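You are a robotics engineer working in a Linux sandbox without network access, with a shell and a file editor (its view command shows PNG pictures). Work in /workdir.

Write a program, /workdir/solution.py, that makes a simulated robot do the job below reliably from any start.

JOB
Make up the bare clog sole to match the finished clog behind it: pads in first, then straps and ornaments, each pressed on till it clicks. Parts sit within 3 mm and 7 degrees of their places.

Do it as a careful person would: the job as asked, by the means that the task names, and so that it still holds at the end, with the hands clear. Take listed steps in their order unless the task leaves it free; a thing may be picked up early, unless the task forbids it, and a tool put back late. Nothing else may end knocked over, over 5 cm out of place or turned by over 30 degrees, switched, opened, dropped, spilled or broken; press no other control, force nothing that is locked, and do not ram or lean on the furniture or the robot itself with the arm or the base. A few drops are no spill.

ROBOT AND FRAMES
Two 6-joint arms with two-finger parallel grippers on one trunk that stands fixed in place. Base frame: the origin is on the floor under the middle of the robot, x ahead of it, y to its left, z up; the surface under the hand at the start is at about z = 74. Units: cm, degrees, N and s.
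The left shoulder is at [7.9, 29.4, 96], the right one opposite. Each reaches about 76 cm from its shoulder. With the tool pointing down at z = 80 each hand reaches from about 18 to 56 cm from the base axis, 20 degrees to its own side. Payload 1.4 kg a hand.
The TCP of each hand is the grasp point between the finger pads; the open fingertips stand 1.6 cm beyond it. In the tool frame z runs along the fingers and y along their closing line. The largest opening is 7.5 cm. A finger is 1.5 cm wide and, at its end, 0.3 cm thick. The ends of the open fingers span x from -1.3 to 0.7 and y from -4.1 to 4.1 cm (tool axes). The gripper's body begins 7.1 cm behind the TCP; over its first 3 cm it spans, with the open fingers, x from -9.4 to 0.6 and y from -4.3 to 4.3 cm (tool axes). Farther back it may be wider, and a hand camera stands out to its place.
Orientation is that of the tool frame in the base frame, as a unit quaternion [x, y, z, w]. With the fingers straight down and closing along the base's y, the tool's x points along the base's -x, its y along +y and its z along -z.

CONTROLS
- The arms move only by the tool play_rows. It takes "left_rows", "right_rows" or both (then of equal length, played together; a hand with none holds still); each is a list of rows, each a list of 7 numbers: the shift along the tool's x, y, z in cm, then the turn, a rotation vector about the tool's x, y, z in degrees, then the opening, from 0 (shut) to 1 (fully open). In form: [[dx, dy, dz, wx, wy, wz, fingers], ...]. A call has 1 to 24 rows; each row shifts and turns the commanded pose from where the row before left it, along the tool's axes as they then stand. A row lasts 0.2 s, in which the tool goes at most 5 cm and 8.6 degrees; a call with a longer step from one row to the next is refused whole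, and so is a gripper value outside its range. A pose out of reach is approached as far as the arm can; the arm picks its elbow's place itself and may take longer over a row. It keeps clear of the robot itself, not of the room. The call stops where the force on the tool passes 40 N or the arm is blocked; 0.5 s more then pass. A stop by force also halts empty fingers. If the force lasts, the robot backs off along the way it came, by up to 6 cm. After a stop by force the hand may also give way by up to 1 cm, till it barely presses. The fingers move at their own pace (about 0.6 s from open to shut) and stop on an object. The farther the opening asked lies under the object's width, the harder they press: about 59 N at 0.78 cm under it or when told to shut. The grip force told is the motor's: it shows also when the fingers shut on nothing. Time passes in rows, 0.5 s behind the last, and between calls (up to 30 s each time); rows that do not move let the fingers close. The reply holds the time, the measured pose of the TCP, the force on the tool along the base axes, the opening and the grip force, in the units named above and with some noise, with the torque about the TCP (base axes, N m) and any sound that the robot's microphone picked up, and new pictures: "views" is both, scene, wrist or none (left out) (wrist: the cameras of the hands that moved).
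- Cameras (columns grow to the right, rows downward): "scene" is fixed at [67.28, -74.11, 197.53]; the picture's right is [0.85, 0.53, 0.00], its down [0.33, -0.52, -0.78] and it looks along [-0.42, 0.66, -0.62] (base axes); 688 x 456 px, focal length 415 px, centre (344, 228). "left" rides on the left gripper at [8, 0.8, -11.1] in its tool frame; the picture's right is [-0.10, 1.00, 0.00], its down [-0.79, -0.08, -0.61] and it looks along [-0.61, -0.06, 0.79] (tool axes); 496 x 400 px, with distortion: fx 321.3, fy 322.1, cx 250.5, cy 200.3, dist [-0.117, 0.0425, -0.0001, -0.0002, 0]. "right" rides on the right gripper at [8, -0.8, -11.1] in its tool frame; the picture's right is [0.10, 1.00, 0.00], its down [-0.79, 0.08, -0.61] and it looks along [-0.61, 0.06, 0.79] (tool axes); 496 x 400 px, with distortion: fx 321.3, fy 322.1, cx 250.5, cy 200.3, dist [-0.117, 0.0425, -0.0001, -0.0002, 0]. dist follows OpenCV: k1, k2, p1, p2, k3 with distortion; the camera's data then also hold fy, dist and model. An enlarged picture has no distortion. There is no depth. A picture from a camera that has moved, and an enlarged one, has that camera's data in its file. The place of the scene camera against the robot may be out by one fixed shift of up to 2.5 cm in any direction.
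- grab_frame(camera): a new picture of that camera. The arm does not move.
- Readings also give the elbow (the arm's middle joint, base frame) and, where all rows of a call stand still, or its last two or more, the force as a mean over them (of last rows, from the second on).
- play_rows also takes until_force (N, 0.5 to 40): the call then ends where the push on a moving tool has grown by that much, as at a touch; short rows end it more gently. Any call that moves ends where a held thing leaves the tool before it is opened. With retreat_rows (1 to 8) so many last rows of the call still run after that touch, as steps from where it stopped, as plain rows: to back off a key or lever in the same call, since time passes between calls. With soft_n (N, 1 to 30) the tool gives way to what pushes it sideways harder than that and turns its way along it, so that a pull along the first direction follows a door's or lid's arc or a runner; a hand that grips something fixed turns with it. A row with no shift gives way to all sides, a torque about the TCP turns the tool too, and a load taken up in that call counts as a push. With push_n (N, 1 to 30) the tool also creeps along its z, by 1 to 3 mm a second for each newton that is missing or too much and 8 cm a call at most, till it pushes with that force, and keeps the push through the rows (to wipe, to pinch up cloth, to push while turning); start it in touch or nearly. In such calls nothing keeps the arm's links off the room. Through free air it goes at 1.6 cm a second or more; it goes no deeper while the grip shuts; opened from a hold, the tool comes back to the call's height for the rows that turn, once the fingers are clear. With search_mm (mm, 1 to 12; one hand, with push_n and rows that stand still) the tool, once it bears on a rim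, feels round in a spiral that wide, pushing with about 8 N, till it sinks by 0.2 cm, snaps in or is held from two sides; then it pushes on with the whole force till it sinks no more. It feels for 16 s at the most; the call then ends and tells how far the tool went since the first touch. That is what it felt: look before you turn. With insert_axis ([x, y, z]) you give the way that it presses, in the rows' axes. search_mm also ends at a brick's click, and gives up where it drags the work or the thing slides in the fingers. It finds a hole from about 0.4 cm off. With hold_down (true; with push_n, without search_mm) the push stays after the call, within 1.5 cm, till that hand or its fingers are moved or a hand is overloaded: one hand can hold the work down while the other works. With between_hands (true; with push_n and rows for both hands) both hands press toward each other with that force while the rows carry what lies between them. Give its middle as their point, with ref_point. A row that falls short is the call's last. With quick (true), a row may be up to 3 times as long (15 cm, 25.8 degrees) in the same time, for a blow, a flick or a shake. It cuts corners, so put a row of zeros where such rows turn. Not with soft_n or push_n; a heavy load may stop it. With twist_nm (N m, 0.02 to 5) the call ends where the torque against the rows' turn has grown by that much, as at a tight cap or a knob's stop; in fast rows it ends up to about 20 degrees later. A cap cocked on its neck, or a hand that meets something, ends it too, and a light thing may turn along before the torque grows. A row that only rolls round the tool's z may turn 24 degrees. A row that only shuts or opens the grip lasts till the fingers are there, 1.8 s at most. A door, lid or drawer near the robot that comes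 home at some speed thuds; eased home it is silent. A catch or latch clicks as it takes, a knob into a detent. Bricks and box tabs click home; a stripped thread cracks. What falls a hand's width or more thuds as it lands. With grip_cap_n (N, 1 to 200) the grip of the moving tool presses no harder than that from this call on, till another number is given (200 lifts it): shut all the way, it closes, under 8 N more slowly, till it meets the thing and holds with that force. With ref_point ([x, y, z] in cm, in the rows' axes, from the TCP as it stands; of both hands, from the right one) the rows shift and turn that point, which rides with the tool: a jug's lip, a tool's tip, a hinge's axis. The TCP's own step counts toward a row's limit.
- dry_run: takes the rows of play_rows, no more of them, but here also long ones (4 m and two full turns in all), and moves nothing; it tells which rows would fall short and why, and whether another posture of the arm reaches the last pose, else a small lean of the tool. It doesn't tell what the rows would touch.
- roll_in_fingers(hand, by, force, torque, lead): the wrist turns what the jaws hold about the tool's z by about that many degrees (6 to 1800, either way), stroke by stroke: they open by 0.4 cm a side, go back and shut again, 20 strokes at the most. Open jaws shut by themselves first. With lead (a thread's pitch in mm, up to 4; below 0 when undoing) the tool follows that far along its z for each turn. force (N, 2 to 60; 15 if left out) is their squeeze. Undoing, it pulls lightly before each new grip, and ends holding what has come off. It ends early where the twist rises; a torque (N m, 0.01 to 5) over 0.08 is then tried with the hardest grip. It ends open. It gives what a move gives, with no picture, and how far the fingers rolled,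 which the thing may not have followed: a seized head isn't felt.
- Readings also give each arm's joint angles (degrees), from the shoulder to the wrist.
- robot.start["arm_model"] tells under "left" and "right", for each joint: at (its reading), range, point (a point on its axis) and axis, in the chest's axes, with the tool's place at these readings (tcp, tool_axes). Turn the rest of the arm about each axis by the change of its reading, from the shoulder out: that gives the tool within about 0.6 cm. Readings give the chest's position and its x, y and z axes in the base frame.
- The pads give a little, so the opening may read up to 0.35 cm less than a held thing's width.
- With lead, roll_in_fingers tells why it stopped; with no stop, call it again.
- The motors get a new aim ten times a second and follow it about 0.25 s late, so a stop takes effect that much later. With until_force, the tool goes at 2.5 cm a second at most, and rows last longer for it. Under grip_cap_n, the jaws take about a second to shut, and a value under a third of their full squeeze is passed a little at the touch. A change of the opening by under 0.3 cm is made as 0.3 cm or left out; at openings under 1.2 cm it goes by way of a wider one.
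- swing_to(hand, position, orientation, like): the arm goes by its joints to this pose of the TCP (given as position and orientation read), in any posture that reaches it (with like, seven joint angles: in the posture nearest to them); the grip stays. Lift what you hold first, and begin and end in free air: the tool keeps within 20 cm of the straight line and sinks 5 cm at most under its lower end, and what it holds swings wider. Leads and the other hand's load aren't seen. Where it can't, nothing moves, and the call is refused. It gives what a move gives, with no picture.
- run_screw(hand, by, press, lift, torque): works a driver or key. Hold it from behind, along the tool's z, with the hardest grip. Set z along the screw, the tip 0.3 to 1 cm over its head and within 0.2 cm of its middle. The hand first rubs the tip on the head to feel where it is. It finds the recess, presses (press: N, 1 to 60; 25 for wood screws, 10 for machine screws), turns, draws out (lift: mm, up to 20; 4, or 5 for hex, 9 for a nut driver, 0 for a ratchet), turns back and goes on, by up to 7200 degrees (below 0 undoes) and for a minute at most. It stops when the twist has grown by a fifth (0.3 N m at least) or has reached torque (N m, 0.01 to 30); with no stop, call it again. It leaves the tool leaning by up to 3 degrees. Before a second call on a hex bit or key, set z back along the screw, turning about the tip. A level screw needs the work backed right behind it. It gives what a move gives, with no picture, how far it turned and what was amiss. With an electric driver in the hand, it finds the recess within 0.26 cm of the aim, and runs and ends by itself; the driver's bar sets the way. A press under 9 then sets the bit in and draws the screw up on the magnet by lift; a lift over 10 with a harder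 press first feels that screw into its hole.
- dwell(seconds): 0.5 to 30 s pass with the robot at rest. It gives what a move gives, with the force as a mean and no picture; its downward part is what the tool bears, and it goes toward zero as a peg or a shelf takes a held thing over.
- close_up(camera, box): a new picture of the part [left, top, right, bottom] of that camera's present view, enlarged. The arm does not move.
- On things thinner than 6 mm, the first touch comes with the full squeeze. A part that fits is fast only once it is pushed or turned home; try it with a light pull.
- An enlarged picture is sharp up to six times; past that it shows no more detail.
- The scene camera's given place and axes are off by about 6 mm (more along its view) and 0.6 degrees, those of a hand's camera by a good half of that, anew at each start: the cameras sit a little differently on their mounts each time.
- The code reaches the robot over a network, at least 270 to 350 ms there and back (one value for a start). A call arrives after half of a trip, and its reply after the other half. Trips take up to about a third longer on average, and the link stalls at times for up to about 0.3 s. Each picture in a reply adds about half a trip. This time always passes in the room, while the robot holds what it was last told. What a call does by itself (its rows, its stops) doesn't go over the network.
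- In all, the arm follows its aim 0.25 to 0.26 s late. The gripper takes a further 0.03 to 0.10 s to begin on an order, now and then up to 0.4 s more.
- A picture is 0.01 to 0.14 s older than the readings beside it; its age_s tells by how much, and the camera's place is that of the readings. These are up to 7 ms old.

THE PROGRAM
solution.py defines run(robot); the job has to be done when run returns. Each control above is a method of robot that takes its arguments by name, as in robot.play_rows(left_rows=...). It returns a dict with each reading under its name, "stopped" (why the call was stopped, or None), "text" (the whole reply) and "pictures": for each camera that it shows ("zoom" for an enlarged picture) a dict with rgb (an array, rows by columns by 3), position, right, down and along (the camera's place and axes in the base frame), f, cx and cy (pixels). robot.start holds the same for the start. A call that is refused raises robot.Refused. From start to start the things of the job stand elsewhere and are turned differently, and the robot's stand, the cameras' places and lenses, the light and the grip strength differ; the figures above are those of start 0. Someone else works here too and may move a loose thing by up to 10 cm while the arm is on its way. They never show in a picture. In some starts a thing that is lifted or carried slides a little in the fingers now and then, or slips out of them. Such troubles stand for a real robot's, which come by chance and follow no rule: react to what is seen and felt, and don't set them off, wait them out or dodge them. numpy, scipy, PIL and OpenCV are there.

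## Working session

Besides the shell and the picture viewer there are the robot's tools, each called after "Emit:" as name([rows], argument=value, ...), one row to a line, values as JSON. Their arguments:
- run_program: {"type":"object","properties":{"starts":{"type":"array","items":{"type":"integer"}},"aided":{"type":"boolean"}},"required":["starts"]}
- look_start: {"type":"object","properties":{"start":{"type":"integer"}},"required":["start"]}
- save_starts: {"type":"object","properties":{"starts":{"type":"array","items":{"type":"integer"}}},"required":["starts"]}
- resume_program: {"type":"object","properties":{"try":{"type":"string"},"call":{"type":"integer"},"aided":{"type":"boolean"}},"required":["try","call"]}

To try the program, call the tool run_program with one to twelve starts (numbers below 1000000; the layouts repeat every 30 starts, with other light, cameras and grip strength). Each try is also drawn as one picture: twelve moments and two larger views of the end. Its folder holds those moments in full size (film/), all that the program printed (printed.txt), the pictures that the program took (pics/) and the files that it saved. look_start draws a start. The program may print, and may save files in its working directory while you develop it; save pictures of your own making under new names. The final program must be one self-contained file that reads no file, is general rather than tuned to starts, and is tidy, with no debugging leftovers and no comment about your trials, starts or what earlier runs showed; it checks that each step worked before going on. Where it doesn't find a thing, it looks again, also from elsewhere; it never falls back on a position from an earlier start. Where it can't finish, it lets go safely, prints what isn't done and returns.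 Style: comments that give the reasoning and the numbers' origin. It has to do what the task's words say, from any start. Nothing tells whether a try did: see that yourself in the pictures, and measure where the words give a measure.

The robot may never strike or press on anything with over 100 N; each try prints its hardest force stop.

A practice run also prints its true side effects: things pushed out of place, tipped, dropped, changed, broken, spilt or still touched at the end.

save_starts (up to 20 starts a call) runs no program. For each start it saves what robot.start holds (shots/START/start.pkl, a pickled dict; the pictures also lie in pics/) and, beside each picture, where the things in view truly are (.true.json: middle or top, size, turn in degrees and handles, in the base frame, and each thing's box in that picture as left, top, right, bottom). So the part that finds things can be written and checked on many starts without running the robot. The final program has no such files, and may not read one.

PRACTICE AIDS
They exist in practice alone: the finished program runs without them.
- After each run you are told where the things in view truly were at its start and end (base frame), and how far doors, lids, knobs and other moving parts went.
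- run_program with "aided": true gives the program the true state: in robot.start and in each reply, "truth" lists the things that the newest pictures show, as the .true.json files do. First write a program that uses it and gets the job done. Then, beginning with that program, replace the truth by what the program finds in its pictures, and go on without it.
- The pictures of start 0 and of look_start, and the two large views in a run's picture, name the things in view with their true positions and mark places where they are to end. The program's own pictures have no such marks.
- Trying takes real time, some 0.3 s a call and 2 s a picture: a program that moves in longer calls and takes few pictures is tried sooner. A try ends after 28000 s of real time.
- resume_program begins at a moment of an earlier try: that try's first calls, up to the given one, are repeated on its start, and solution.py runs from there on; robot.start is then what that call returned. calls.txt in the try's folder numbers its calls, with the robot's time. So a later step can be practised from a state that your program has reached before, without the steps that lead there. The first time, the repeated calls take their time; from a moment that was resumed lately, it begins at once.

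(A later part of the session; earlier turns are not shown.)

Emit:
run_program(starts=[48,50,52,53,56,57,58,59,35,39,46,51], aided=true)

```text
start 48: the program ran to its end; ended at 906 s after 609 calls; force stops 0; side effects: none; picture: runs/030_start48/film.png
truly, at the start (base frame, cm): bare clog sole middle [51.5, 2.4, 75.7], turned -73.0 degrees; round clog pad middle [62.7, -18.8, 74.4], turned -89.0 degrees; long clog pad middle [37.7, -6.5, 74.4], turned -174.0 degrees; yellow clog strap middle [52.3, 19.1, 76.2], turned -105.0 degrees; brass ornament middle [35.7, 0.0, 74.4], turned -93.0 degrees; red clog strap middle [64.6, 27.2, 76.8], turned -116.0 degrees; flower ornament middle [45.3, -21.6, 74.4], turned -76.0 degrees; blue clog strap middle [35.5, 19.2, 77.4], turned -110.0 degrees; brass ornament middle [46.9, -26.5, 74.4], turned 164.0 degrees; red tape gun middle [50.7, 44.2, 76.9], turned 5.0 degrees; small brown carton right bottom flap middle [39.1, 64.5, 74.4], turned to -0.0 degrees (shut 90.0, open 0.0); knob rose middle [49.3, -52.0, 74.4], turned -90.0 degrees; small brown carton back bottom flap middle [38.7, 68.0, 75.1], turned to 0.0 degrees (shut 90.0, open 0.0); small brown carton right wall middle [47.3, 64.5, 74.4], turned to 2.0 degrees (shut 90.0, open 0.0); keyhole shield middle [48.8, -58.0, 74.4], turned -90.0 degrees; small brown carton back wall middle [47.3, 68.0, 75.1], turned to 178.0 degrees (shut 90.0, open 0.0)
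truly, at the end (base frame, cm): bare clog sole middle [51.4, 2.4, 75.7], turned -73.0 degrees; round clog pad middle [49.1, 10.0, 77.2], turned -75.0 degrees; long clog pad middle [53.2, -2.6, 77.2], turned 107.0 degrees; yellow clog strap middle [54.1, -5.8, 78.6], turned -73.0 degrees; brass ornament middle [51.6, 1.4, 83.1], turned -88.0 degrees; red clog strap middle [52.9, -2.2, 79.2], turned -73.0 degrees; flower ornament middle [52.9, -2.2, 81.9], turned -13.0 degrees; blue clog strap middle [51.6, 1.4, 79.8], turned -73.0 degrees; brass ornament middle [54.1, -5.8, 80.8], turned 171.0 degrees; red tape gun middle [50.7, 44.2, 76.9], turned 5.0 degrees; knob rose middle [49.3, -52.0, 74.4], turned -90.0 degrees; keyhole shield middle [48.8, -58.0, 74.4], turned -90.0 degrees; small brown carton back bottom flap middle [38.7, 68.0, 75.1], turned to 0.0 degrees (shut 90.0, open 0.0); latch follower middle [49.3, -64.2, 75.1], turned -90.0 degrees; small brown carton back wall middle [47.3, 68.0, 75.1], turned to 178.0 degrees (shut 90.0, open 0.0); latch bolt middle [55.4, -59.3, 74.9], turned -90.0 degrees
truly, parts that move: small brown carton right bottom flap turns from 90 (shut) to 0 (open) degrees: -0 at the start, -0 to -0 on the way, -0 at the end; small brown carton back bottom flap turns from 90 (shut) to 0 (open) degrees: 0 at the start, 0 to 0 on the way, 0 at the end; small brown carton right wall turns from 90 (shut) to 0 (open) degrees: 2 at the start, 2 to 2 on the way, 2 at the end; small brown carton back wall turns from 90 (shut) to 0 (open) degrees: 178 at the start, 178 to 178 on the way, 178 at the end; small brown carton back top flap turns from 90 (shut) to 0 (open) degrees: 0 at the start, 0 to 0 on the way, 0 at the end
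[416] The brass ornament: it was not where it had been seen.
[609] The clog is made up.
[609] cpu 38

start 50: the program ran to its end; ended at 1021 s after 678 calls; force stops 0; side effects: none; picture: runs/030_start50/film.png
truly, at the start (base frame, cm): bare clog sole middle [44.7, 10.8, 75.7], turned -82.0 degrees; round clog pad middle [48.8, -11.1, 74.4], turned -108.0 degrees; long clog pad middle [32.4, 0.3, 74.4], turned -57.0 degrees; yellow clog strap middle [56.4, 25.5, 75.0], turned -93.0 degrees; brass ornament middle [33.4, 8.1, 74.4], turned -109.0 degrees; red clog strap middle [40.3, 37.6, 76.8], turned -74.0 degrees; flower ornament middle [39.3, -9.8, 74.4], turned -107.0 degrees; blue clog strap middle [31.8, 31.7, 77.4], turned -78.0 degrees; brass ornament middle [34.7, -11.8, 74.4], turned -90.0 degrees; finished clog middle [67.8, 10.5, 82.8], turned -90.0 degrees; pattern riser middle [67.8, 10.5, 76.0], turned -90.0 degrees; knob rose middle [44.3, -42.0, 74.4], turned -90.0 degrees; red tape gun middle [45.7, 54.2, 76.9], turned 5.0 degrees
truly, at the end (base frame, cm): bare clog sole middle [44.7, 10.8, 75.7], turned -82.0 degrees; round clog pad middle [43.6, 18.7, 77.2], turned 97.0 degrees; long clog pad middle [45.7, 5.7, 77.2], turned -82.0 degrees; yellow clog strap middle [46.1, 2.3, 78.6], turned -82.0 degrees; red clog strap middle [45.4, 6.1, 79.2], turned -82.0 degrees; flower ornament middle [45.4, 6.1, 81.9], turned -23.0 degrees; blue clog strap middle [44.7, 9.8, 79.8], turned -83.0 degrees; brass ornament middle [44.7, 9.8, 83.1], turned 174.0 degrees; knob rose middle [44.3, -42.0, 74.4], turned -90.0 degrees; keyhole shield middle [43.8, -48.0, 74.4], turned -90.0 degrees; latch follower middle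 [44.3, -54.2, 75.1], turned -90.0 degrees; red tape gun middle [45.7, 54.2, 76.9], turned 5.0 degrees; latch bolt middle [50.4, -49.2, 74.9], turned -90.0 degrees; dead bolt middle [56.3, -50.7, 75.2], turned -90.0 degrees; snib slide middle [62.0, -43.7, 75.0], turned -90.0 degrees; small brown carton back bottom flap middle [33.7, 78.0, 75.1], turned to 0.0 degrees (shut 90.0, open 0.0)
truly, parts that move: small brown carton back bottom flap turns from 90 (shut) to 0 (open) degrees: 0 at the start, 0 to 0 on the way, 0 at the end; small brown carton right bottom flap turns from 90 (shut) to 0 (open) degrees: -0 at the start, -0 to -0 on the way, -0 at the end; small brown carton right wall turns from 90 (shut) to 0 (open) degrees: 2 at the start, 2 to 2 on the way, 2 at the end; small brown carton right top flap turns from 90 (shut) to 0 (open) degrees: -0 at the start, -0 to -0 on the way, -0 at the end
[300] The yellow strap: the way down is no longer free.
[678] The clog is made up.
[678] cpu 26

start 52: the program ran to its end; ended at 2440 s after 1255 calls; force stops 0; side effects: clog trim instep on the floor; picture: runs/030_start52/film.png
truly, at the start (base frame, cm): bare clog sole middle [47.5, 15.8, 75.7], turned -86.0 degrees; round clog pad middle [59.7, 0.7, 74.4], turned -49.0 degrees; long clog pad middle [48.4, -2.4, 74.4], turned -96.0 degrees; yellow clog strap middle [60.1, 27.1, 76.2], turned -104.0 degrees; red clog strap middle [61.4, 40.6, 76.8], turned -108.0 degrees; flower ornament middle [51.6, -9.1, 74.4], turned -84.0 degrees; blue clog strap middle [39.7, 35.9, 75.0], turned 103.0 degrees; brass ornament middle [46.1, -12.2, 74.4], turned -75.0 degrees; latch follower middle [49.3, -49.2, 75.1], turned -90.0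 degrees; keyhole shield middle [48.8, -43.0, 74.4], turned -90.0 degrees; knob rose middle [49.3, -37.0, 74.4], turned -90.0 degrees; red tape gun middle [50.7, 59.2, 76.9], turned 5.0 degrees; latch bolt middle [55.4, -44.3, 74.9], turned -90.0 degrees; small brown carton right bottom flap middle [39.1, 79.5, 74.4], turned to -0.0 degrees (shut 90.0, open 0.0); dead bolt middle [61.3, -45.8, 75.2], turned -90.0 degrees; small brown carton back bottom flap middle [38.7, 83.0, 75.1], turned to 0.0 degrees (shut 90.0, open 0.0)
truly, at the end (base frame, cm): bare clog sole middle [47.6, 15.8, 75.7], turned -86.0 degrees; round clog pad middle [46.8, 23.8, 77.2], turned -85.0 degrees; long clog pad middle [48.0, 10.5, 77.2], turned -85.0 degrees; yellow clog strap middle [48.5, 7.2, 78.6], turned -86.0 degrees; red clog strap middle [48.0, 11.0, 79.2], turned -86.0 degrees; flower ornament middle [51.6, -9.1, 74.4], turned -84.0 degrees; blue clog strap middle [47.5, 14.8, 79.8], turned -85.0 degrees; keyhole shield middle [48.8, -43.0, 74.4], turned -90.0 degrees; knob rose middle [49.3, -37.0, 74.4], turned -90.0 degrees; latch follower middle [49.3, -49.2, 75.1], turned -90.0 degrees; latch bolt middle [55.4, -44.3, 74.9], turned -90.0 degrees; red tape gun middle [50.7, 59.2, 76.9], turned 5.0 degrees; dead bolt middle [61.3, -45.8, 75.2], turned -90.0 degrees
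truly, parts that move: small brown carton right bottom flap turns from 90 (shut) to 0 (open) degrees: -0 at the start, -0 to -0 on the way, -0 at the end; small brown carton back bottom flap turns from 90 (shut) to 0 (open) degrees: 0 at the start, 0 to 0 on the way, 0 at the end; small brown carton back top flap turns from 90 (shut) to 0 (open) degrees: 0 at the start, 0 to 0 on the way, 0 at the end; small brown carton back wall turns from 90 (shut) to 0 (open) degrees: 178 at the start, 178 to 178 on the way, 178 at the end; small brown carton right wall turns from 90 (shut) to 0 (open) degrees: 2 at the start, 2 to 2 on the way, 2 at the end; small brown carton right top flap turns from 90 (shut) to 0 (open) degrees: -0 at the start, -0 to -0 on the way, -0 at the end
[228] The round pad: it was not where it had been seen.
[433] The blue strap: the way down is no longer free.
[597] The brass ornament: it is wedged in the sole.
[647] The brass ornament: it is nowhere to be seen.
[693] The brass ornament: it is nowhere to be seen.
[739] The brass ornament: it is nowhere to be seen.
[785] The brass ornament: it is nowhere to be seen.
[832] The brass ornament: it is nowhere to be seen.
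[880] The brass ornament: it is nowhere to be seen.
[926] The brass ornament: it is nowhere to be seen.
[972] The brass ornament: it is nowhere to be seen.
[1019] The brass ornament: it is nowhere to be seen.
[1067] The brass ornament: it is nowhere to be seen.
[1113] The brass ornament: it is nowhere to be seen.
[1160] The brass ornament: it is nowhere to be seen.
[1207] The brass ornament: it is nowhere to be seen.
[1253] The brass ornament: it is nowhere to be seen.
[1254] The brass ornament: the arm was stopped on its way.
[1254] The brass ornament is given up.
[1255] Not done: brass ornament, brass ornament, flower ornament.
[1255] cpu 82

start 53: the program ran to its end; ended at 898 s after 608 calls; force stops 0; side effects: none; picture: runs/030_start53/film.png
truly, at the start (base frame, cm): bare clog sole middle [50.1, 20.5, 75.7], turned -80.0 degrees; round clog pad middle [52.9, -0.3, 74.4], turned -102.0 degrees; long clog pad middle [43.5, -4.1, 74.4], turned -91.0 degrees; yellow clog strap middle [49.4, 39.5, 76.2], turned -93.0 degrees; brass ornament middle [28.1, 20.4, 74.4], turned 22.0 degrees; red clog strap middle [37.1, 34.6, 76.8], turned -102.0 degrees; flower ornament middle [29.0, 14.8, 74.4], turned -118.0 degrees; blue clog strap middle [35.2, 45.7, 75.0], turned -171.0 degrees; brass ornament middle [29.4, -1.6, 74.4], turned -97.0 degrees; latch follower middle [44.3, -44.2, 75.1], turned -90.0 degrees; keyhole shield middle [43.8, -38.0, 74.4], turned -90.0 degrees; knob rose middle [44.3, -32.0, 74.4], turned -90.0 degrees; latch bolt middle [50.4, -39.3, 74.9], turned -90.0 degrees; dead bolt middle [56.3, -40.8, 75.2], turned -90.0 degrees; snib slide middle [62.0, -33.7, 75.0], turned -90.0 degrees; green lever plate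 middle [62.5, -51.7, 75.8], turned -90.0 degrees
truly, at the end (base frame, cm): bare clog sole middle [50.2, 20.5, 75.7], turned -80.0 degrees; round clog pad middle [48.5, 28.4, 77.2], turned -80.0 degrees; long clog pad middle [51.3, 15.6, 77.2], turned -80.0 degrees; yellow clog strap middle [51.9, 12.1, 78.6], turned -80.0 degrees; brass ornament middle [50.2, 19.5, 83.1], turned -15.0 degrees; red clog strap middle [51.1, 15.8, 79.2], turned -80.0 degrees; flower ornament middle [51.1, 15.8, 81.9], turned -140.0 degrees; blue clog strap middle [50.2, 19.5, 79.8], turned -80.0 degrees; latch follower middle [44.3, -44.2, 75.1], turned -90.0 degrees; keyhole shield middle [43.8, -38.0, 74.4], turned -90.0 degrees; knob rose middle [44.3, -32.0, 74.4], turned -90.0 degrees; latch bolt middle [50.4, -39.3, 74.9], turned -90.0 degrees; dead bolt middle [56.3, -40.8, 75.2], turned -90.0 degrees; red tape gun middle [45.7, 64.2, 76.9], turned 5.0 degrees; snib slide middle [62.0, -33.7, 75.0], turned -90.0 degrees; green lever plate middle [62.5, -51.7, 75.8], turned -90.0 degrees
truly, parts that move: small brown carton back bottom flap turns from 90 (shut) to 0 (open) degrees: 0 at the start, 0 to 0 on the way, 0 at the end
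[157] The round pad: it was not where it had been seen.
[608] The clog is made up.
[608] cpu 24

start 56: the program ran to its end; ended at 811 s after 569 calls; force stops 0; side effects: none; picture: runs/030_start56/film.png
truly, at the start (base frame, cm): bare clog sole middle [48.1, 15.7, 75.7], turned -80.0 degrees; round clog pad middle [53.0, -7.2, 74.4], turned -66.0 degrees; long clog pad middle [40.4, -6.2, 74.4], turned -87.0 degrees; yellow clog strap middle [55.4, 34.3, 76.2], turned -107.0 degrees; brass ornament middle [36.9, 8.7, 74.4], turned -111.0 degrees; red clog strap middle [57.0, 41.6, 76.8], turned -64.0 degrees; flower ornament middle [32.3, 5.1, 74.4], turned -87.0 degrees; blue clog strap middle [31.4, 32.3, 77.4], turned -57.0 degrees; brass ornament middle [36.4, 0.2, 74.4], turned -70.0 degrees; finished clog middle [67.8, 15.5, 82.8], turned -90.0 degrees; pattern riser middle [67.8, 15.5, 76.0], turned -90.0 degrees; knob rose middle [44.3, -37.0, 74.4], turned -90.0 degrees
truly, at the end (base frame, cm): bare clog sole middle [48.1, 15.7, 75.7], turned -80.0 degrees; round clog pad middle [46.7, 23.6, 77.2], turned -80.0 degrees; long clog pad middle [49.2, 10.6, 77.2], turned -80.0 degrees; yellow clog strap middle [49.8, 7.2, 78.6], turned -80.0 degrees; red clog strap middle [49.0, 11.0, 79.2], turned -80.0 degrees; flower ornament middle [49.0, 11.0, 81.9], turned -140.0 degrees; blue clog strap middle [48.1, 14.7, 79.8], turned -80.0 degrees; brass ornament middle [48.1, 14.7, 83.1], turned -52.0 degrees; keyhole shield middle [43.8, -43.0, 74.4], turned -90.0 degrees; latch follower middle [44.3, -49.2, 75.1], turned -90.0 degrees; knob rose middle [44.3, -37.0, 74.4], turned -90.0 degrees; latch bolt middle [50.4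, -44.3, 74.9], turned -90.0 degrees; red tape gun middle [45.7, 59.2, 76.9], turned 5.0 degrees; dead bolt middle [56.3, -45.8, 75.2], turned -90.0 degrees; snib slide middle [62.0, -38.7, 75.0], turned -90.0 degrees
truly, parts that move: small brown carton back top flap turns from 90 (shut) to 0 (open) degrees: 0 at the start, 0 to 0 on the way, 0 at the end; small brown carton back wall turns from 90 (shut) to 0 (open) degrees: 178 at the start, 178 to 178 on the way, 178 at the end
[569] The clog is made up.
[569] cpu 22

start 57: the program ran to its end; ended at 947 s after 621 calls; force stops 0; side effects: none; picture: runs/030_start57/film.png
truly, at the start (base frame, cm): bare clog sole middle [46.0, 7.2, 75.7], turned -73.0 degrees; round clog pad middle [60.0, -13.2, 74.4], turned -73.0 degrees; long clog pad middle [41.9, -14.1, 74.4], turned -91.0 degrees; yellow clog strap middle [53.8, 23.5, 76.2], turned -86.0 degrees; brass ornament middle [32.2, 5.1, 74.4], turned 86.0 degrees; red clog strap middle [60.4, 31.5, 76.8], turned -88.0 degrees; flower ornament middle [30.8, -13.8, 74.4], turned -101.0 degrees; blue clog strap middle [37.1, 30.9, 75.0], turned -144.0 degrees; brass ornament middle [35.8, -16.0, 74.4], turned -79.0 degrees; red tape gun middle [45.7, 49.2, 76.9], turned 5.0 degrees; small brown carton right bottom flap middle [34.1, 69.5, 74.4], turned to -0.0 degrees (shut 90.0, open 0.0); small brown carton back bottom flap middle [33.7, 73.0, 75.1], turned to 0.0 degrees (shut 90.0, open 0.0); small brown carton right wall middle [42.3, 69.5, 74.4], turned to 2.0 degrees (shut 90.0, open 0.0); small brown carton back wall middle [42.3, 73.0, 75.1], turned to 178.0 degrees (shut 90.0, open 0.0); small brown carton back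 top flap middle [51.0, 73.0, 75.1], turned to 0.0 degrees (shut 90.0, open 0.0); knob rose middle [44.3, -47.0, 74.4], turned -90.0 degrees
truly, at the end (base frame, cm): bare clog sole middle [46.0, 7.2, 75.7], turned -73.0 degrees; round clog pad middle [43.5, 14.8, 77.2], turned -73.0 degrees; long clog pad middle [47.6, 2.2, 77.2], turned -74.0 degrees; yellow clog strap middle [48.8, -0.9, 78.6], turned -73.0 degrees; brass ornament middle [48.8, -0.9, 80.8], turned 62.0 degrees; red clog strap middle [47.5, 2.7, 79.2], turned -73.0 degrees; flower ornament middle [47.5, 2.7, 81.9], turned -133.0 degrees; blue clog strap middle [46.1, 6.2, 79.8], turned -72.0 degrees; brass ornament middle [46.1, 6.2, 83.1], turned -58.0 degrees; knob rose middle [44.3, -47.0, 74.4], turned -90.0 degrees; red tape gun middle [45.7, 49.2, 76.9], turned 5.0 degrees; keyhole shield middle [43.8, -53.0, 74.4], turned -90.0 degrees; latch follower middle [44.3, -59.2, 75.1], turned -90.0 degrees; latch bolt middle [50.4, -54.3, 74.9], turned -90.0 degrees; small brown carton back bottom flap middle [33.7, 73.0, 75.1], turned to 0.0 degrees (shut 90.0, open 0.0); dead bolt middle [56.3, -55.8, 75.2], turned -90.0 degrees
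truly, parts that move: small brown carton right bottom flap turns from 90 (shut) to 0 (open) degrees: -0 at the start, -0 to -0 on the way, -0 at the end; small brown carton back bottom flap turns from 90 (shut) to 0 (open) degrees: 0 at the start, 0 to 0 on the way, 0 at the end; small brown carton right wall turns from 90 (shut) to 0 (open) degrees: 2 at the start, 2 to 2 on the way, 2 at the end; small brown carton back wall turns from 90 (shut) to 0 (open) degrees: 178 at the start, 178 to 178 on the way, 178 at the end; small brown carton back top flap turns from 90 (shut) to 0 (open) degrees: 0 at the start, 0 to 0 on the way, 0 at the end; small brown carton right top flap turns from 90 (shut) to 0 (open) degrees: -0 at the start, -0 to -0 on the way, -0 at the end
[151] The round pad: it was not where it had been seen.
[390] The blue strap: the arm was stopped on its way.
[621] The clog is made up.
[621] cpu 34

start 58: the program ran to its end; ended at 1065 s after 693 calls; force stops 0; side effects: none; picture: runs/030_start58/film.png
truly, at the start (base frame, cm): bare clog sole middle [47.1, 15.9, 75.7], turned -84.0 degrees; round clog pad middle [55.9, -4.6, 74.4], turned -102.0 degrees; long clog pad middle [44.4, -8.5, 74.4], turned -101.0 degrees; yellow clog strap middle [54.9, 32.3, 76.2], turned -90.0 degrees; brass ornament middle [35.2, 2.8, 74.4], turned -110.0 degrees; red clog strap middle [63.4, 40.1, 76.8], turned -55.0 degrees; flower ornament middle [36.2, -2.4, 74.4], turned -137.0 degrees; blue clog strap middle [41.5, 43.7, 75.0], turned 114.0 degrees; brass ornament middle [35.7, -11.9, 74.4], turned -110.0 degrees; knob rose middle [49.3, -37.0, 74.4], turned -90.0 degrees
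truly, at the end (base frame, cm): bare clog sole middle [47.1, 15.9, 75.7], turned -84.0 degrees; round clog pad middle [46.2, 23.9, 77.2], turned -85.0 degrees; long clog pad middle [47.8, 10.8, 77.2], turned -84.0 degrees; yellow clog strap middle [48.2, 7.4, 78.6], turned -84.0 degrees; brass ornament middle [47.0, 14.9, 83.1], turned -122.0 degrees; red clog strap middle [47.7, 11.1, 79.2], turned -84.0 degrees; flower ornament middle [47.7, 11.1, 81.9], turned -144.0 degrees; blue clog strap middle [47.0, 14.9, 79.8], turned -84.0 degrees; brass ornament middle [48.2, 7.4, 80.8], turned 124.0 degrees; keyhole shield middle [48.8, -43.0, 74.4], turned -90.0 degrees; latch follower middle [49.3, -49.2, 75.1], turned -90.0 degrees; knob rose middle [49.3, -37.0, 74.4], turned -90.0 degrees; latch bolt middle [55.4, -44.3, 74.9], turned -90.0 degrees; red tape gun middle [50.7, 59.2, 76.9], turned 5.0 degrees; dead bolt middle [61.3, -45.8, 75.2], turned -90.0 degrees
truly, parts that move: small brown carton back top flap turns from 90 (shut) to 0 (open) degrees: 0 at the start, 0 to 0 on the way, 0 at the end; small brown carton back wall turns from 90 (shut) to 0 (open) degrees: 178 at the start, 178 to 178 on the way, 178 at the end; small brown carton back bottom flap turns from 90 (shut) to 0 (open) degrees: 0 at the start, 0 to 0 on the way, 0 at the end; small brown carton right bottom flap turns from 90 (shut) to 0 (open) degrees: -0 at the start, -0 to -0 on the way, -0 at the end
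[693] The clog is made up.
[693] cpu 30

start 59: the program ran to its end; ended at 901 s after 593 calls; force stops 0; side effects: none; picture: runs/030_start59/film.png
truly, at the start (base frame, cm): bare clog sole middle [45.3, 10.1, 75.7], turned -89.0 degrees; round clog pad middle [57.0, -0.4, 74.4], turned 107.0 degrees; long clog pad middle [32.7, 3.3, 74.4], turned 156.0 degrees; yellow clog strap middle [55.2, 23.9, 76.2], turned -83.0 degrees; brass ornament middle [29.5, -2.9, 74.4], turned -82.0 degrees; red clog strap middle [60.0, 29.6, 76.8], turned -82.0 degrees; flower ornament middle [39.1, -7.5, 74.4], turned -111.0 degrees; blue clog strap middle [40.5, 32.1, 77.4], turned -66.0 degrees; brass ornament middle [40.8, -13.2, 74.4], turned -44.0 degrees; knob rose middle [44.3, -42.0, 74.4], turned -90.0 degrees; finished clog middle [67.8, 10.5, 82.8], turned -90.0 degrees; keyhole shield middle [43.8, -48.0, 74.4], turned -90.0 degrees; pattern riser middle [67.8, 10.5, 76.0], turned -90.0 degrees
truly, at the end (base frame, cm): bare clog sole middle [45.3, 10.1, 75.7], turned -88.0 degrees; round clog pad middle [45.0, 18.2, 77.2], turned 91.0 degrees; long clog pad middle [45.7, 4.9, 77.3], turned 91.0 degrees; yellow clog strap middle [45.8, 1.5, 78.6], turned -89.0 degrees; brass ornament middle [45.2, 9.1, 83.1], turned -111.0 degrees; red clog strap middle [45.5, 5.3, 79.2], turned -88.0 degrees; flower ornament middle [45.5, 5.3, 81.9], turned -149.0 degrees; blue clog strap middle [45.2, 9.1, 79.8], turned -88.0 degrees; brass ornament middle [45.8, 1.5, 80.8], turned 3.0 degrees; knob rose middle [44.3, -42.0, 74.4], turned -90.0 degrees; keyhole shield middle [43.8, -48.0, 74.4], turned -90.0 degrees; latch follower middle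 [44.3, -54.2, 75.1], turned -90.0 degrees; red tape gun middle [45.7, 54.2, 76.9], turned 5.0 degrees; latch bolt middle [50.4, -49.3, 74.9], turned -90.0 degrees; dead bolt middle [56.3, -50.8, 75.2], turned -90.0 degrees; snib slide middle [62.0, -43.7, 75.0], turned -90.0 degrees
truly, parts that move: small brown carton back bottom flap turns from 90 (shut) to 0 (open) degrees: 0 at the start, 0 to 0 on the way, 0 at the end; small brown carton right bottom flap turns from 90 (shut) to 0 (open) degrees: -0 at the start, -0 to -0 on the way, -0 at the end; small brown carton right wall turns from 90 (shut) to 0 (open) degrees: 2 at the start, 2 to 2 on the way, 2 at the end
[593] The clog is made up.
[593] cpu 23

start 35: the program ran to its end; ended at 1255 s after 811 calls; force stops 0; side effects: none; picture: runs/030_start35/film.png
truly, at the start (base frame, cm): bare clog sole middle [33.5, 7.1, 75.7], turned -100.0 degrees; round clog pad middle [39.4, -16.9, 74.4], turned -47.0 degrees; long clog pad middle [30.1, -15.8, 74.4], turned -89.0 degrees; yellow clog strap middle [38.6, 27.3, 75.0], turned 106.0 degrees; red clog strap middle [41.5, 33.9, 76.8], turned -86.0 degrees; blue clog strap middle [22.3, 26.5, 77.4], turned -80.0 degrees; finished clog middle [57.8, 5.5, 82.8], turned -90.0 degrees; pattern riser middle [57.8, 5.5, 76.0], turned -90.0 degrees; knob rose middle [34.3, -47.0, 74.4], turned -90.0 degrees; latch bolt middle [40.4, -54.3, 74.9], turned -90.0 degrees; snib slide middle [52.0, -48.7, 75.0], turned -90.0 degrees; dead bolt middle [46.3, -55.8, 75.2], turned -90.0 degrees; thumb nut middle [57.8, -50.0, 74.6], turned -90.0 degrees
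truly, at the end (base frame, cm): bare clog sole middle [33.4, 7.0, 75.7], turned -100.0 degrees; round clog pad middle [34.6, 14.9, 77.2], turned 82.0 degrees; long clog pad middle [32.7, 1.8, 77.2], turned -100.0 degrees; yellow clog strap middle [32.2, -1.5, 78.6], turned -100.0 degrees; brass ornament middle [33.1, 6.1, 83.1], turned -101.0 degrees; red clog strap middle [32.7, 2.3, 79.2], turned -100.0 degrees; flower ornament middle [32.7, 2.3, 81.9], turned -100.0 degrees; blue clog strap middle [33.1, 6.1, 79.8], turned -100.0 degrees; knob rose middle [34.3, -47.0, 74.4], turned -90.0 degrees; red tape gun middle [35.7, 49.2, 76.9], turned 5.0 degrees; keyhole shield middle [33.8, -53.0, 74.4], turned -90.0 degrees; latch follower middle [34.3, -59.2, 75.1], turned -90.0 degrees; latch bolt middle [40.4, -54.3, 74.9], turned -90.0 degrees; dead bolt middle [46.3, -55.8, 75.2], turned -90.0 degrees; snib slide middle [52.0, -48.7, 75.0], turned -90.0 degrees; small brown carton back bottom flap middle [23.7, 73.0, 75.1], turned to 0.0 degrees (shut 90.0, open 0.0)
truly, parts that move: small brown carton back bottom flap turns from 90 (shut) to 0 (open) degrees: 0 at the start, 0 to 0 on the way, 0 at the end; small brown carton back wall turns from 90 (shut) to 0 (open) degrees: 178 at the start, 178 to 178 on the way, 178 at the end; small brown carton back top flap turns from 90 (shut) to 0 (open) degrees: 0 at the start, 0 to 0 on the way, 0 at the end; small brown carton right bottom flap turns from 90 (shut) to 0 (open) degrees: -0 at the start, -0 to -0 on the way, -0 at the end; small brown carton right wall turns from 90 (shut) to 0 (open) degrees: 2 at the start, 2 to 2 on the way, 2 at the end; small brown carton right top flap turns from 90 (shut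) to 0 (open) degrees: -0 at the start, -0 to -0 on the way, -0 at the end
[254] The yellow strap: the arm was stopped on its way.
[319] The yellow strap: the fingers didn't come to rest beside it.
[637] The flower ornament: the fingers didn't come to rest beside it.
[643] The flower ornament: the arm was stopped on its way.
[700] The flower ornament: the fingers didn't come down beside it.
[701] The flower ornament: the arm was stopped on its way.
[713] The flower ornament: the arm was stopped on its way.
[811] The clog is made up.
[811] cpu 32

start 39: the program ran to its end; ended at 901 s after 577 calls; force stops 0; side effects: none; picture: runs/030_start39/film.png
truly, at the start (base frame, cm): bare clog sole middle [40.1, 7.0, 75.7], turned 11.0 degrees; round clog pad middle [56.2, -15.2, 74.4], turned -66.0 degrees; long clog pad middle [37.6, -5.4, 74.4], turned -59.0 degrees; yellow clog strap middle [40.7, 19.9, 76.2], turned -100.0 degrees; brass ornament middle [43.6, -4.1, 74.4], turned -92.0 degrees; red clog strap middle [58.5, 32.4, 76.8], turned -59.0 degrees; flower ornament middle [47.4, -19.5, 74.4], turned -103.0 degrees; blue clog strap middle [40.3, 26.3, 77.4], turned -81.0 degrees; brass ornament middle [36.1, -17.6, 74.4], turned -110.0 degrees; red tape gun middle [45.7, 49.2, 76.9], turned 5.0 degrees; small brown carton right bottom flap middle [34.1, 69.5, 74.4], turned to -0.0 degrees (shut 90.0, open 0.0); small brown carton back bottom flap middle [33.7, 73.0, 75.1], turned to 0.0 degrees (shut 90.0, open 0.0); small brown carton right wall middle [42.3, 69.5, 74.4], turned to 2.0 degrees (shut 90.0, open 0.0); small brown carton back wall middle [42.3, 73.0, 75.1], turned to 178.0 degrees (shut 90.0, open 0.0); small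 brown carton right top flap middle [50.6, 69.5, 74.4], turned to -0.0 degrees (shut 90.0, open 0.0); knob rose middle [44.3, -47.0, 74.4], turned -90.0 degrees
truly, at the end (base frame, cm): bare clog sole middle [40.1, 7.1, 75.7], turned 11.0 degrees; round clog pad middle [32.3, 5.4, 77.2], turned 9.0 degrees; long clog pad middle [45.0, 8.2, 77.2], turned 10.0 degrees; yellow clog strap middle [48.5, 8.9, 78.6], turned -169.0 degrees; brass ornament middle [41.1, 7.1, 83.1], turned 23.0 degrees; red clog strap middle [44.8, 8.0, 79.2], turned -169.0 degrees; flower ornament middle [44.8, 8.0, 81.9], turned -49.0 degrees; blue clog strap middle [41.1, 7.1, 79.8], turned -169.0 degrees; brass ornament middle [48.5, 8.9, 80.8], turned -83.0 degrees; knob rose middle [44.3, -47.0, 74.4], turned -90.0 degrees; red tape gun middle [45.7, 49.2, 76.9], turned 5.0 degrees; keyhole shield middle [43.8, -53.0, 74.4], turned -90.0 degrees; latch follower middle [44.3, -59.2, 75.1], turned -90.0 degrees; latch bolt middle [50.4, -54.3, 74.9], turned -90.0 degrees; small brown carton back bottom flap middle [33.7, 73.0, 75.1], turned to 0.0 degrees (shut 90.0, open 0.0); dead bolt middle [56.3, -55.8, 75.2], turned -90.0 degrees
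truly, parts that move: small brown carton right bottom flap turns from 90 (shut) to 0 (open) degrees: -0 at the start, -0 to -0 on the way, -0 at the end; small brown carton back bottom flap turns from 90 (shut) to 0 (open) degrees: 0 at the start, 0 to 0 on the way, 0 at the end; small brown carton right wall turns from 90 (shut) to 0 (open) degrees: 2 at the start, 2 to 2 on the way, 2 at the end; small brown carton back wall turns from 90 (shut) to 0 (open) degrees: 178 at the start, 178 to 178 on the way, 178 at the end; small brown carton right top flap turns from 90 (shut) to 0 (open) degrees: -0 at the start, -0 to -0 on the way, -0 at the end; small brown carton back top flap turns from 90 (shut) to 0 (open) degrees: 0 at the start, 0 to 0 on the way, 0 at the end
[38] The calibration: the pictures don't agree.
[577] The clog is made up.
[577] cpu 22

start 46: the program ran to its end; ended at 1215 s after 655 calls; force stops 0; side effects: none; picture: runs/030_start46/film.png
truly, at the start (base frame, cm): bare clog sole middle [36.0, 7.2, 75.7], turned -74.0 degrees; round clog pad middle [38.9, -16.4, 74.4], turned -89.0 degrees; long clog pad middle [30.3, -17.5, 74.4], turned -71.0 degrees; yellow clog strap middle [40.2, 28.7, 76.2], turned -75.0 degrees; red clog strap middle [52.6, 30.4, 76.8], turned -84.0 degrees; flower ornament middle [32.3, -10.8, 74.4], turned -91.0 degrees; blue clog strap middle [25.6, 27.4, 75.0], turned -102.0 degrees; red tape gun middle [35.7, 49.2, 76.9], turned 5.0 degrees; small brown carton right wall middle [32.3, 69.5, 74.4], turned to 2.0 degrees (shut 90.0, open 0.0); small brown carton right bottom flap middle [24.1, 69.5, 74.4], turned to -0.0 degrees (shut 90.0, open 0.0); small brown carton right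 top flap middle [40.6, 69.5, 74.4], turned to -0.0 degrees (shut 90.0, open 0.0); small brown carton back wall middle [32.3, 73.0, 75.1], turned to 178.0 degrees (shut 90.0, open 0.0); small brown carton back bottom flap middle [23.7, 73.0, 75.1], turned to 0.0 degrees (shut 90.0, open 0.0); knob rose middle [34.3, -47.0, 74.4], turned -90.0 degrees; small brown carton back top flap middle [41.0, 73.0, 75.1], turned to 0.0 degrees (shut 90.0, open 0.0); finished clog middle [57.8, 5.5, 82.8], turned -90.0 degrees
truly, at the end (base frame, cm): bare clog sole middle [35.9, 7.2, 75.7], turned -74.0 degrees; round clog pad middle [33.7, 14.9, 77.2], turned -76.0 degrees; long clog pad middle [37.4, 2.2, 77.2], turned -73.0 degrees; yellow clog strap middle [38.5, -1.0, 78.6], turned -74.0 degrees; brass ornament middle [19.6, -7.8, 74.4], turned -80.0 degrees; red clog strap middle [37.3, 2.6, 79.2], turned -74.0 degrees; flower ornament middle [32.3, -10.8, 74.4], turned -91.0 degrees; blue clog strap middle [36.1, 6.2, 79.8], turned 105.0 degrees; brass ornament middle [19.1, -12.0, 74.4], turned -161.0 degrees; knob rose middle [34.3, -47.0, 74.4], turned -90.0 degrees; red tape gun middle [35.7, 49.2, 76.9], turned 5.0 degrees; keyhole shield middle [33.8, -53.0, 74.4], turned -90.0 degrees; latch bolt middle [40.4, -54.3, 74.9], turned -90.0 degrees; latch follower middle [34.3, -59.2, 75.1], turned -90.0 degrees; dead bolt middle [46.3, -55.8, 75.2], turned -90.0 degrees; small brown carton back wall middle [32.3, 73.0, 75.1], turned to 178.0 degrees (shut 90.0, open 0.0)
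truly, parts that move: small brown carton right wall turns from 90 (shut) to 0 (open) degrees: 2 at the start, 2 to 2 on the way, 2 at the end; small brown carton right bottom flap turns from 90 (shut) to 0 (open) degrees: -0 at the start, -0 to -0 on the way, -0 at the end; small brown carton right top flap turns from 90 (shut) to 0 (open) degrees: -0 at the start, -0 to -0 on the way, -0 at the end; small brown carton back wall turns from 90 (shut) to 0 (open) degrees: 178 at the start, 178 to 178 on the way, 178 at the end; small brown carton back bottom flap turns from 90 (shut) to 0 (open) degrees: 0 at the start, 0 to 0 on the way, 0 at the end; small brown carton back top flap turns from 90 (shut) to 0 (open) degrees: 0 at the start, 0 to 0 on the way, 0 at the end
[320] The blue strap: the arm was stopped on its way.
[328] The blue strap: the arm was stopped on its way.
[336] The blue strap: the arm was stopped on its way.
[344] The blue strap: the arm was stopped on its way.
[352] The blue strap: the arm was stopped on its way.
[360] The blue strap: the arm was stopped on its way.
[368] The blue strap: the arm was stopped on its way.
[376] The blue strap: the arm was stopped on its way.
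[384] The blue strap: the arm was stopped on its way.
[392] The blue strap: the arm was stopped on its way.
[542] The brass ornament: the arm was stopped on its way.
[550] The brass ornament: the arm was stopped on its way.
[558] The brass ornament: the arm was stopped on its way.
[566] The brass ornament: the arm was stopped on its way.
[572] The brass ornament: the arm was stopped on its way.
[579] The brass ornament: the arm was stopped on its way.
[587] The brass ornament: the arm was stopped on its way.
[594] The brass ornament: the arm was stopped on its way.
[602] The brass ornament: the arm was stopped on its way.
[610] The brass ornament: the arm was stopped on its way.
[615] The brass ornament: the arm was stopped on its way.
[623] The brass ornament: the arm was stopped on its way.
[630] The brass ornament: the arm was stopped on its way.
[638] The brass ornament: the arm was stopped on its way.
[646] The brass ornament: the arm was stopped on its way.
[653] The brass ornament: the arm was stopped on its way.
[653] The brass ornament is given up.
[655] Not done: brass ornament, brass ornament, flower ornament.
[655] cpu 55

start 51: the program ran to its end; ended at 1192 s after 839 calls; force stops 1, the hardest at 52 N; side effects: none; picture: runs/030_start51/film.png
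truly, at the start (base frame, cm): bare clog sole middle [59.3, 18.1, 75.7], turned -107.0 degrees; round clog pad middle [64.6, -2.9, 74.4], turned -121.0 degrees; long clog pad middle [52.6, -9.5, 74.4], turned -90.0 degrees; yellow clog strap middle [68.0, 36.1, 76.2], turned -79.0 degrees; brass ornament middle [47.7, 8.1, 74.4], turned -52.0 degrees; red clog strap middle [63.1, 43.9, 76.8], turned -87.0 degrees; flower ornament middle [39.4, -4.6, 74.4], turned -92.0 degrees; blue clog strap middle [50.3, 40.7, 77.4], turned -100.0 degrees; brass ornament middle [47.0, -10.5, 74.4], turned -68.0 degrees; red tape gun middle [55.7, 59.2, 76.9], turned 5.0 degrees; knob rose middle [54.3, -37.0, 74.4], turned -90.0 degrees; small brown carton right bottom flap middle [44.1, 79.5, 74.4], turned to -0.0 degrees (shut 90.0, open 0.0); keyhole shield middle [53.8, -43.0, 74.4], turned -90.0 degrees; small brown carton back bottom flap middle [43.7, 83.0, 75.1], turned to 0.0 degrees (shut 90.0, open 0.0)
truly, at the end (base frame, cm): bare clog sole middle [59.4, 18.0, 75.7], turned -106.0 degrees; round clog pad middle [61.4, 25.8, 77.2], turned -107.0 degrees; long clog pad middle [58.2, 13.1, 77.2], turned -105.0 degrees; yellow clog strap middle [57.2, 9.7, 78.6], turned -106.0 degrees; brass ornament middle [58.9, 17.1, 83.1], turned -61.0 degrees; red clog strap middle [58.1, 13.4, 79.2], turned -106.0 degrees; flower ornament middle [58.1, 13.4, 81.9], turned -47.0 degrees; blue clog strap middle [58.9, 17.1, 79.8], turned -106.0 degrees; brass ornament middle [57.2, 9.7, 80.8], turned -39.0 degrees; keyhole shield middle [53.8, -43.0, 74.4], turned -90.0 degrees; knob rose middle [54.3, -37.0, 74.4], turned -90.0 degrees; latch follower middle [54.3, -49.2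, 75.1], turned -90.0 degrees; latch bolt middle [60.4, -44.3, 74.9], turned -90.0 degrees; red tape gun middle [55.7, 59.2, 76.9], turned 5.0 degrees
truly, parts that move: small brown carton right bottom flap turns from 90 (shut) to 0 (open) degrees: -0 at the start, -0 to -0 on the way, -0 at the end; small brown carton back bottom flap turns from 90 (shut) to 0 (open) degrees: 0 at the start, 0 to 0 on the way, 0 at the end; small brown carton back top flap turns from 90 (shut) to 0 (open) degrees: 0 at the start, 0 to 0 on the way, 0 at the end; small brown carton back wall turns from 90 (shut) to 0 (open) degrees: 178 at the start, 178 to 178 on the way, 178 at the end
[390] The yellow strap: the arm was stopped on its way.
[661] The flower ornament: the sole was not where it had been seen.
[713] The flower ornament: the sole was not where it had been seen.
[839] The clog is made up.
[839] cpu 35
```

```bash
cd /workdir; awk -F'[[ ]' '$2>=520 && $2<=612' runs/030_start52/log.txt | cut -c1-150 | sed -E 's/ +/ /g'
```

```text
[521 851s] confirm brass ornament [ 46.15 -12.72 73.96] lean 1 vs truth [ 0.27 -0.34 -0.3 ] yaw 2.6/-75.0 tilt 0
[524 855s] confirm brass ornament [ 46.3 -12.5 73.71] lean 0 vs truth [ 0.27 -0.24 -0.3 ] yaw 0.4/-75.0 tilt 0
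[528 860s] touch_down True load 3.1 
[528 860s] felt z 73.68 seen 73.65
[540 874s] settle True steps 12 [-0.06 -0.01 -0.07 -0.13 0.15 -0.04]
[541 876s] gripped gap 1.63 of 1.70
[544 878s] held gap 1.63 [-0.12 0.03 -0.02 0.1 -0.44 -0.05] score 0.84 vs truth [ 0.43 -0.24 -0.33] yaw -0.6/-75.0 tilt 0
[548 886s] held gap 1.63 [-0.12 0.03 -0.02 0.11 -0.58 -0.04] score 0.78 vs truth [ 0.48 -0.26 -0.02] yaw 4.4/-70.0 tilt 0
[548 886s] sole [47.93 15.58 77.34] -85.3 score 0.94 vs truth [ 0.33 -0.12 -0.06] yaw -85.3/-86.0 tilt 0
[550 890s] sole [47.95 15.55 77.31] -85.4 score 0.97 vs truth [ 0.35 -0.15 -0.09] yaw -85.4/-86.0 tilt 0
[553 892s] held gap 1.54 [-0.59 0.1 0.56 0.08 6.39 -0.11] score 0.55 vs truth [ 1. 0.29 -0.5 ] yaw 4.8/-52.0 tilt 1
[553 892s] sole [47.87 15.61 77.33] -85.3 score 0.96 vs truth [ 0.28 -0.09 -0.07] yaw -85.3/-86.0 tilt 0
[553 892s] off [ 0.34 0.12 0.36 -3.68 6.01 0.31] load 0.8
[554 894s] off [ 0.3 0.09 0.3 -3.74 6.09 0.31] load 1.6
[555 895s] off [ 0.22 0.03 0.19 -3.86 6.25 0.31] load 0.0
[555 895s] IN brass ornament True steps 4
[565 906s] touch_down True load 5.1 
[576 921s] PRESS [9, 10, 11, 16, 17, 20, 23, 24, 28, 4, -2] no click 
[577 923s] sole [47.98 15.58 77.4 ] -85.3 score 0.96 vs truth [ 0.38 -0.22 0. ] yaw -85.3/-86.0 tilt 0
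[594 942s] touch_down False load 1.3 
[594 942s] let go, load 1.3 gap 1.54
[596 946s] TEXT heard: thud, thud
[597 948s] TEXT heard: thud
[597 948s] PRINT The brass ornament: it is wedged in the sole.
[600 958s] find_sole [48.08 15.64 77.41] -85.4
[603 962s] confirm brass ornament [ 50.74 -37.38 74. ] REJECTED
```

```bash
cd /workdir; grep -h "TEXT" runs/030_start{46,57,35,51,52}/log.txt | grep -v "heard: snap" | sed -E 's/^\[[0-9]+ [0-9]+s\] +//; s/[0-9]+(\.[0-9]+)?/N/g' | sort | uniq -c | sort -rn | head; awk -F'[[ ]' '$2>=305 && $2<=330' runs/030_start46/log.txt | cut -c1-220 | sed -E 's/ +/ /g'; awk -F'[[ ]' '$2>=530 && $2<=552' runs/030_start46/log.txt | cut -c1-220 | sed -E 's/ +/ /g'
```

```text
     18 TEXT right hand out of reach, approached as far as the arm can: row N (row N: the arm would meet the robot's body; short by N cm and N degrees)
     14 TEXT left hand out of reach, approached as far as the arm can: row N (row N: the arm would meet the robot's body; short by N cm and N degrees)
      2 TEXT stopped in row N (left hand): the arm was blocked; the commanded pose is now the measured one
      2 TEXT stopped in row N (left hand): the arm was blocked (arm near the robot's body); the commanded pose is now the measured one
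      2 TEXT right hand out of reach, approached as far as the arm can: row N (row N: joint N at its end (N is at the shoulder); short by N cm and N degrees)
      1 TEXT stopped in row N (left hand): the force on the tool passed its limit at N N (the readings are from after the stop); the commanded pose is now the measured one
      1 TEXT left hand out of reach, approached as far as the arm can: row N (row N: the arm can't take that pose from this posture; short by N cm and N degrees)
      1 TEXT heard: thud, thud
      1 TEXT heard: thud
[306 495s] touch_down True load 3.7 
[312 502s] TEXT heard: snap
[313 504s] PRESS [6, 10, 11, 15, 18, 20, 0] CLICK 
[313 504s] let go, load -0.2 gap 1.92
[316 509s] MOVE blue strap [28.12 29.67] lean 91 left tilt 47 width 0.4 carry to [24. 8.01] lean 6
[320 518s] TEXT left hand out of reach, approached as far as the arm can: row 2 (row 2: the arm would meet the robot's body; short by 1.9 cm and 0.0 degrees)
[320 518s] PRINT The blue strap: the arm was stopped on its way.
[323 524s] find_sole [36. 7.46 77.46] -74.6
[323 524s] MOVE blue strap [28.12 29.67] lean 91 right tilt 47 width 0.4 carry to [28. -4.] lean 6
[328 539s] TEXT right hand out of reach, approached as far as the arm can: row 2 (row 2: the arm would meet the robot's body; short by 1.9 cm and 0.0 degrees)
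[328 539s] PRINT The blue strap: the arm was stopped on its way.
[533 923s] TEXT heard: snap
[534 924s] PRESS [6, 9, 12, 14, 17, -1] CLICK 
[534 924s] let go, load -0.8 gap 1.92
[537 929s] MOVE brass ornament [ 19.08 -12.3 ] lean 0 left tilt 0 width 1.7 home
[541 936s] confirm brass ornament [ 19.39 -12.43 74.1 ] lean 1 vs truth [ 0.3 -0.4 0.29] yaw 5.2/-161.0 tilt 0
[542 939s] TEXT left hand out of reach, approached as far as the arm can: row 3 (row 3: the arm would meet the robot's body; short by 1.5 cm and 0.0 degrees)
[542 939s] PRINT The brass ornament: the arm was stopped on its way.
[545 945s] find_sole [35.99 7.37 77.37] -74.7
[545 945s] MOVE brass ornament [ 19.4 -12.4] lean 0 right tilt 0 width 1.7 home
[549 955s] confirm brass ornament [ 18.8 -11.98 74.3 ] lean 0 vs truth [-0.29 0.13 0.13] yaw 2.4/-161.0 tilt 0
[550 957s] TEXT right hand out of reach, approached as far as the arm can: row 1 (row 1: the arm would meet the robot's body; short by 1.9 cm and 1.0 degrees)
[550 957s] PRINT The brass ornament: the arm was stopped on its way.
```

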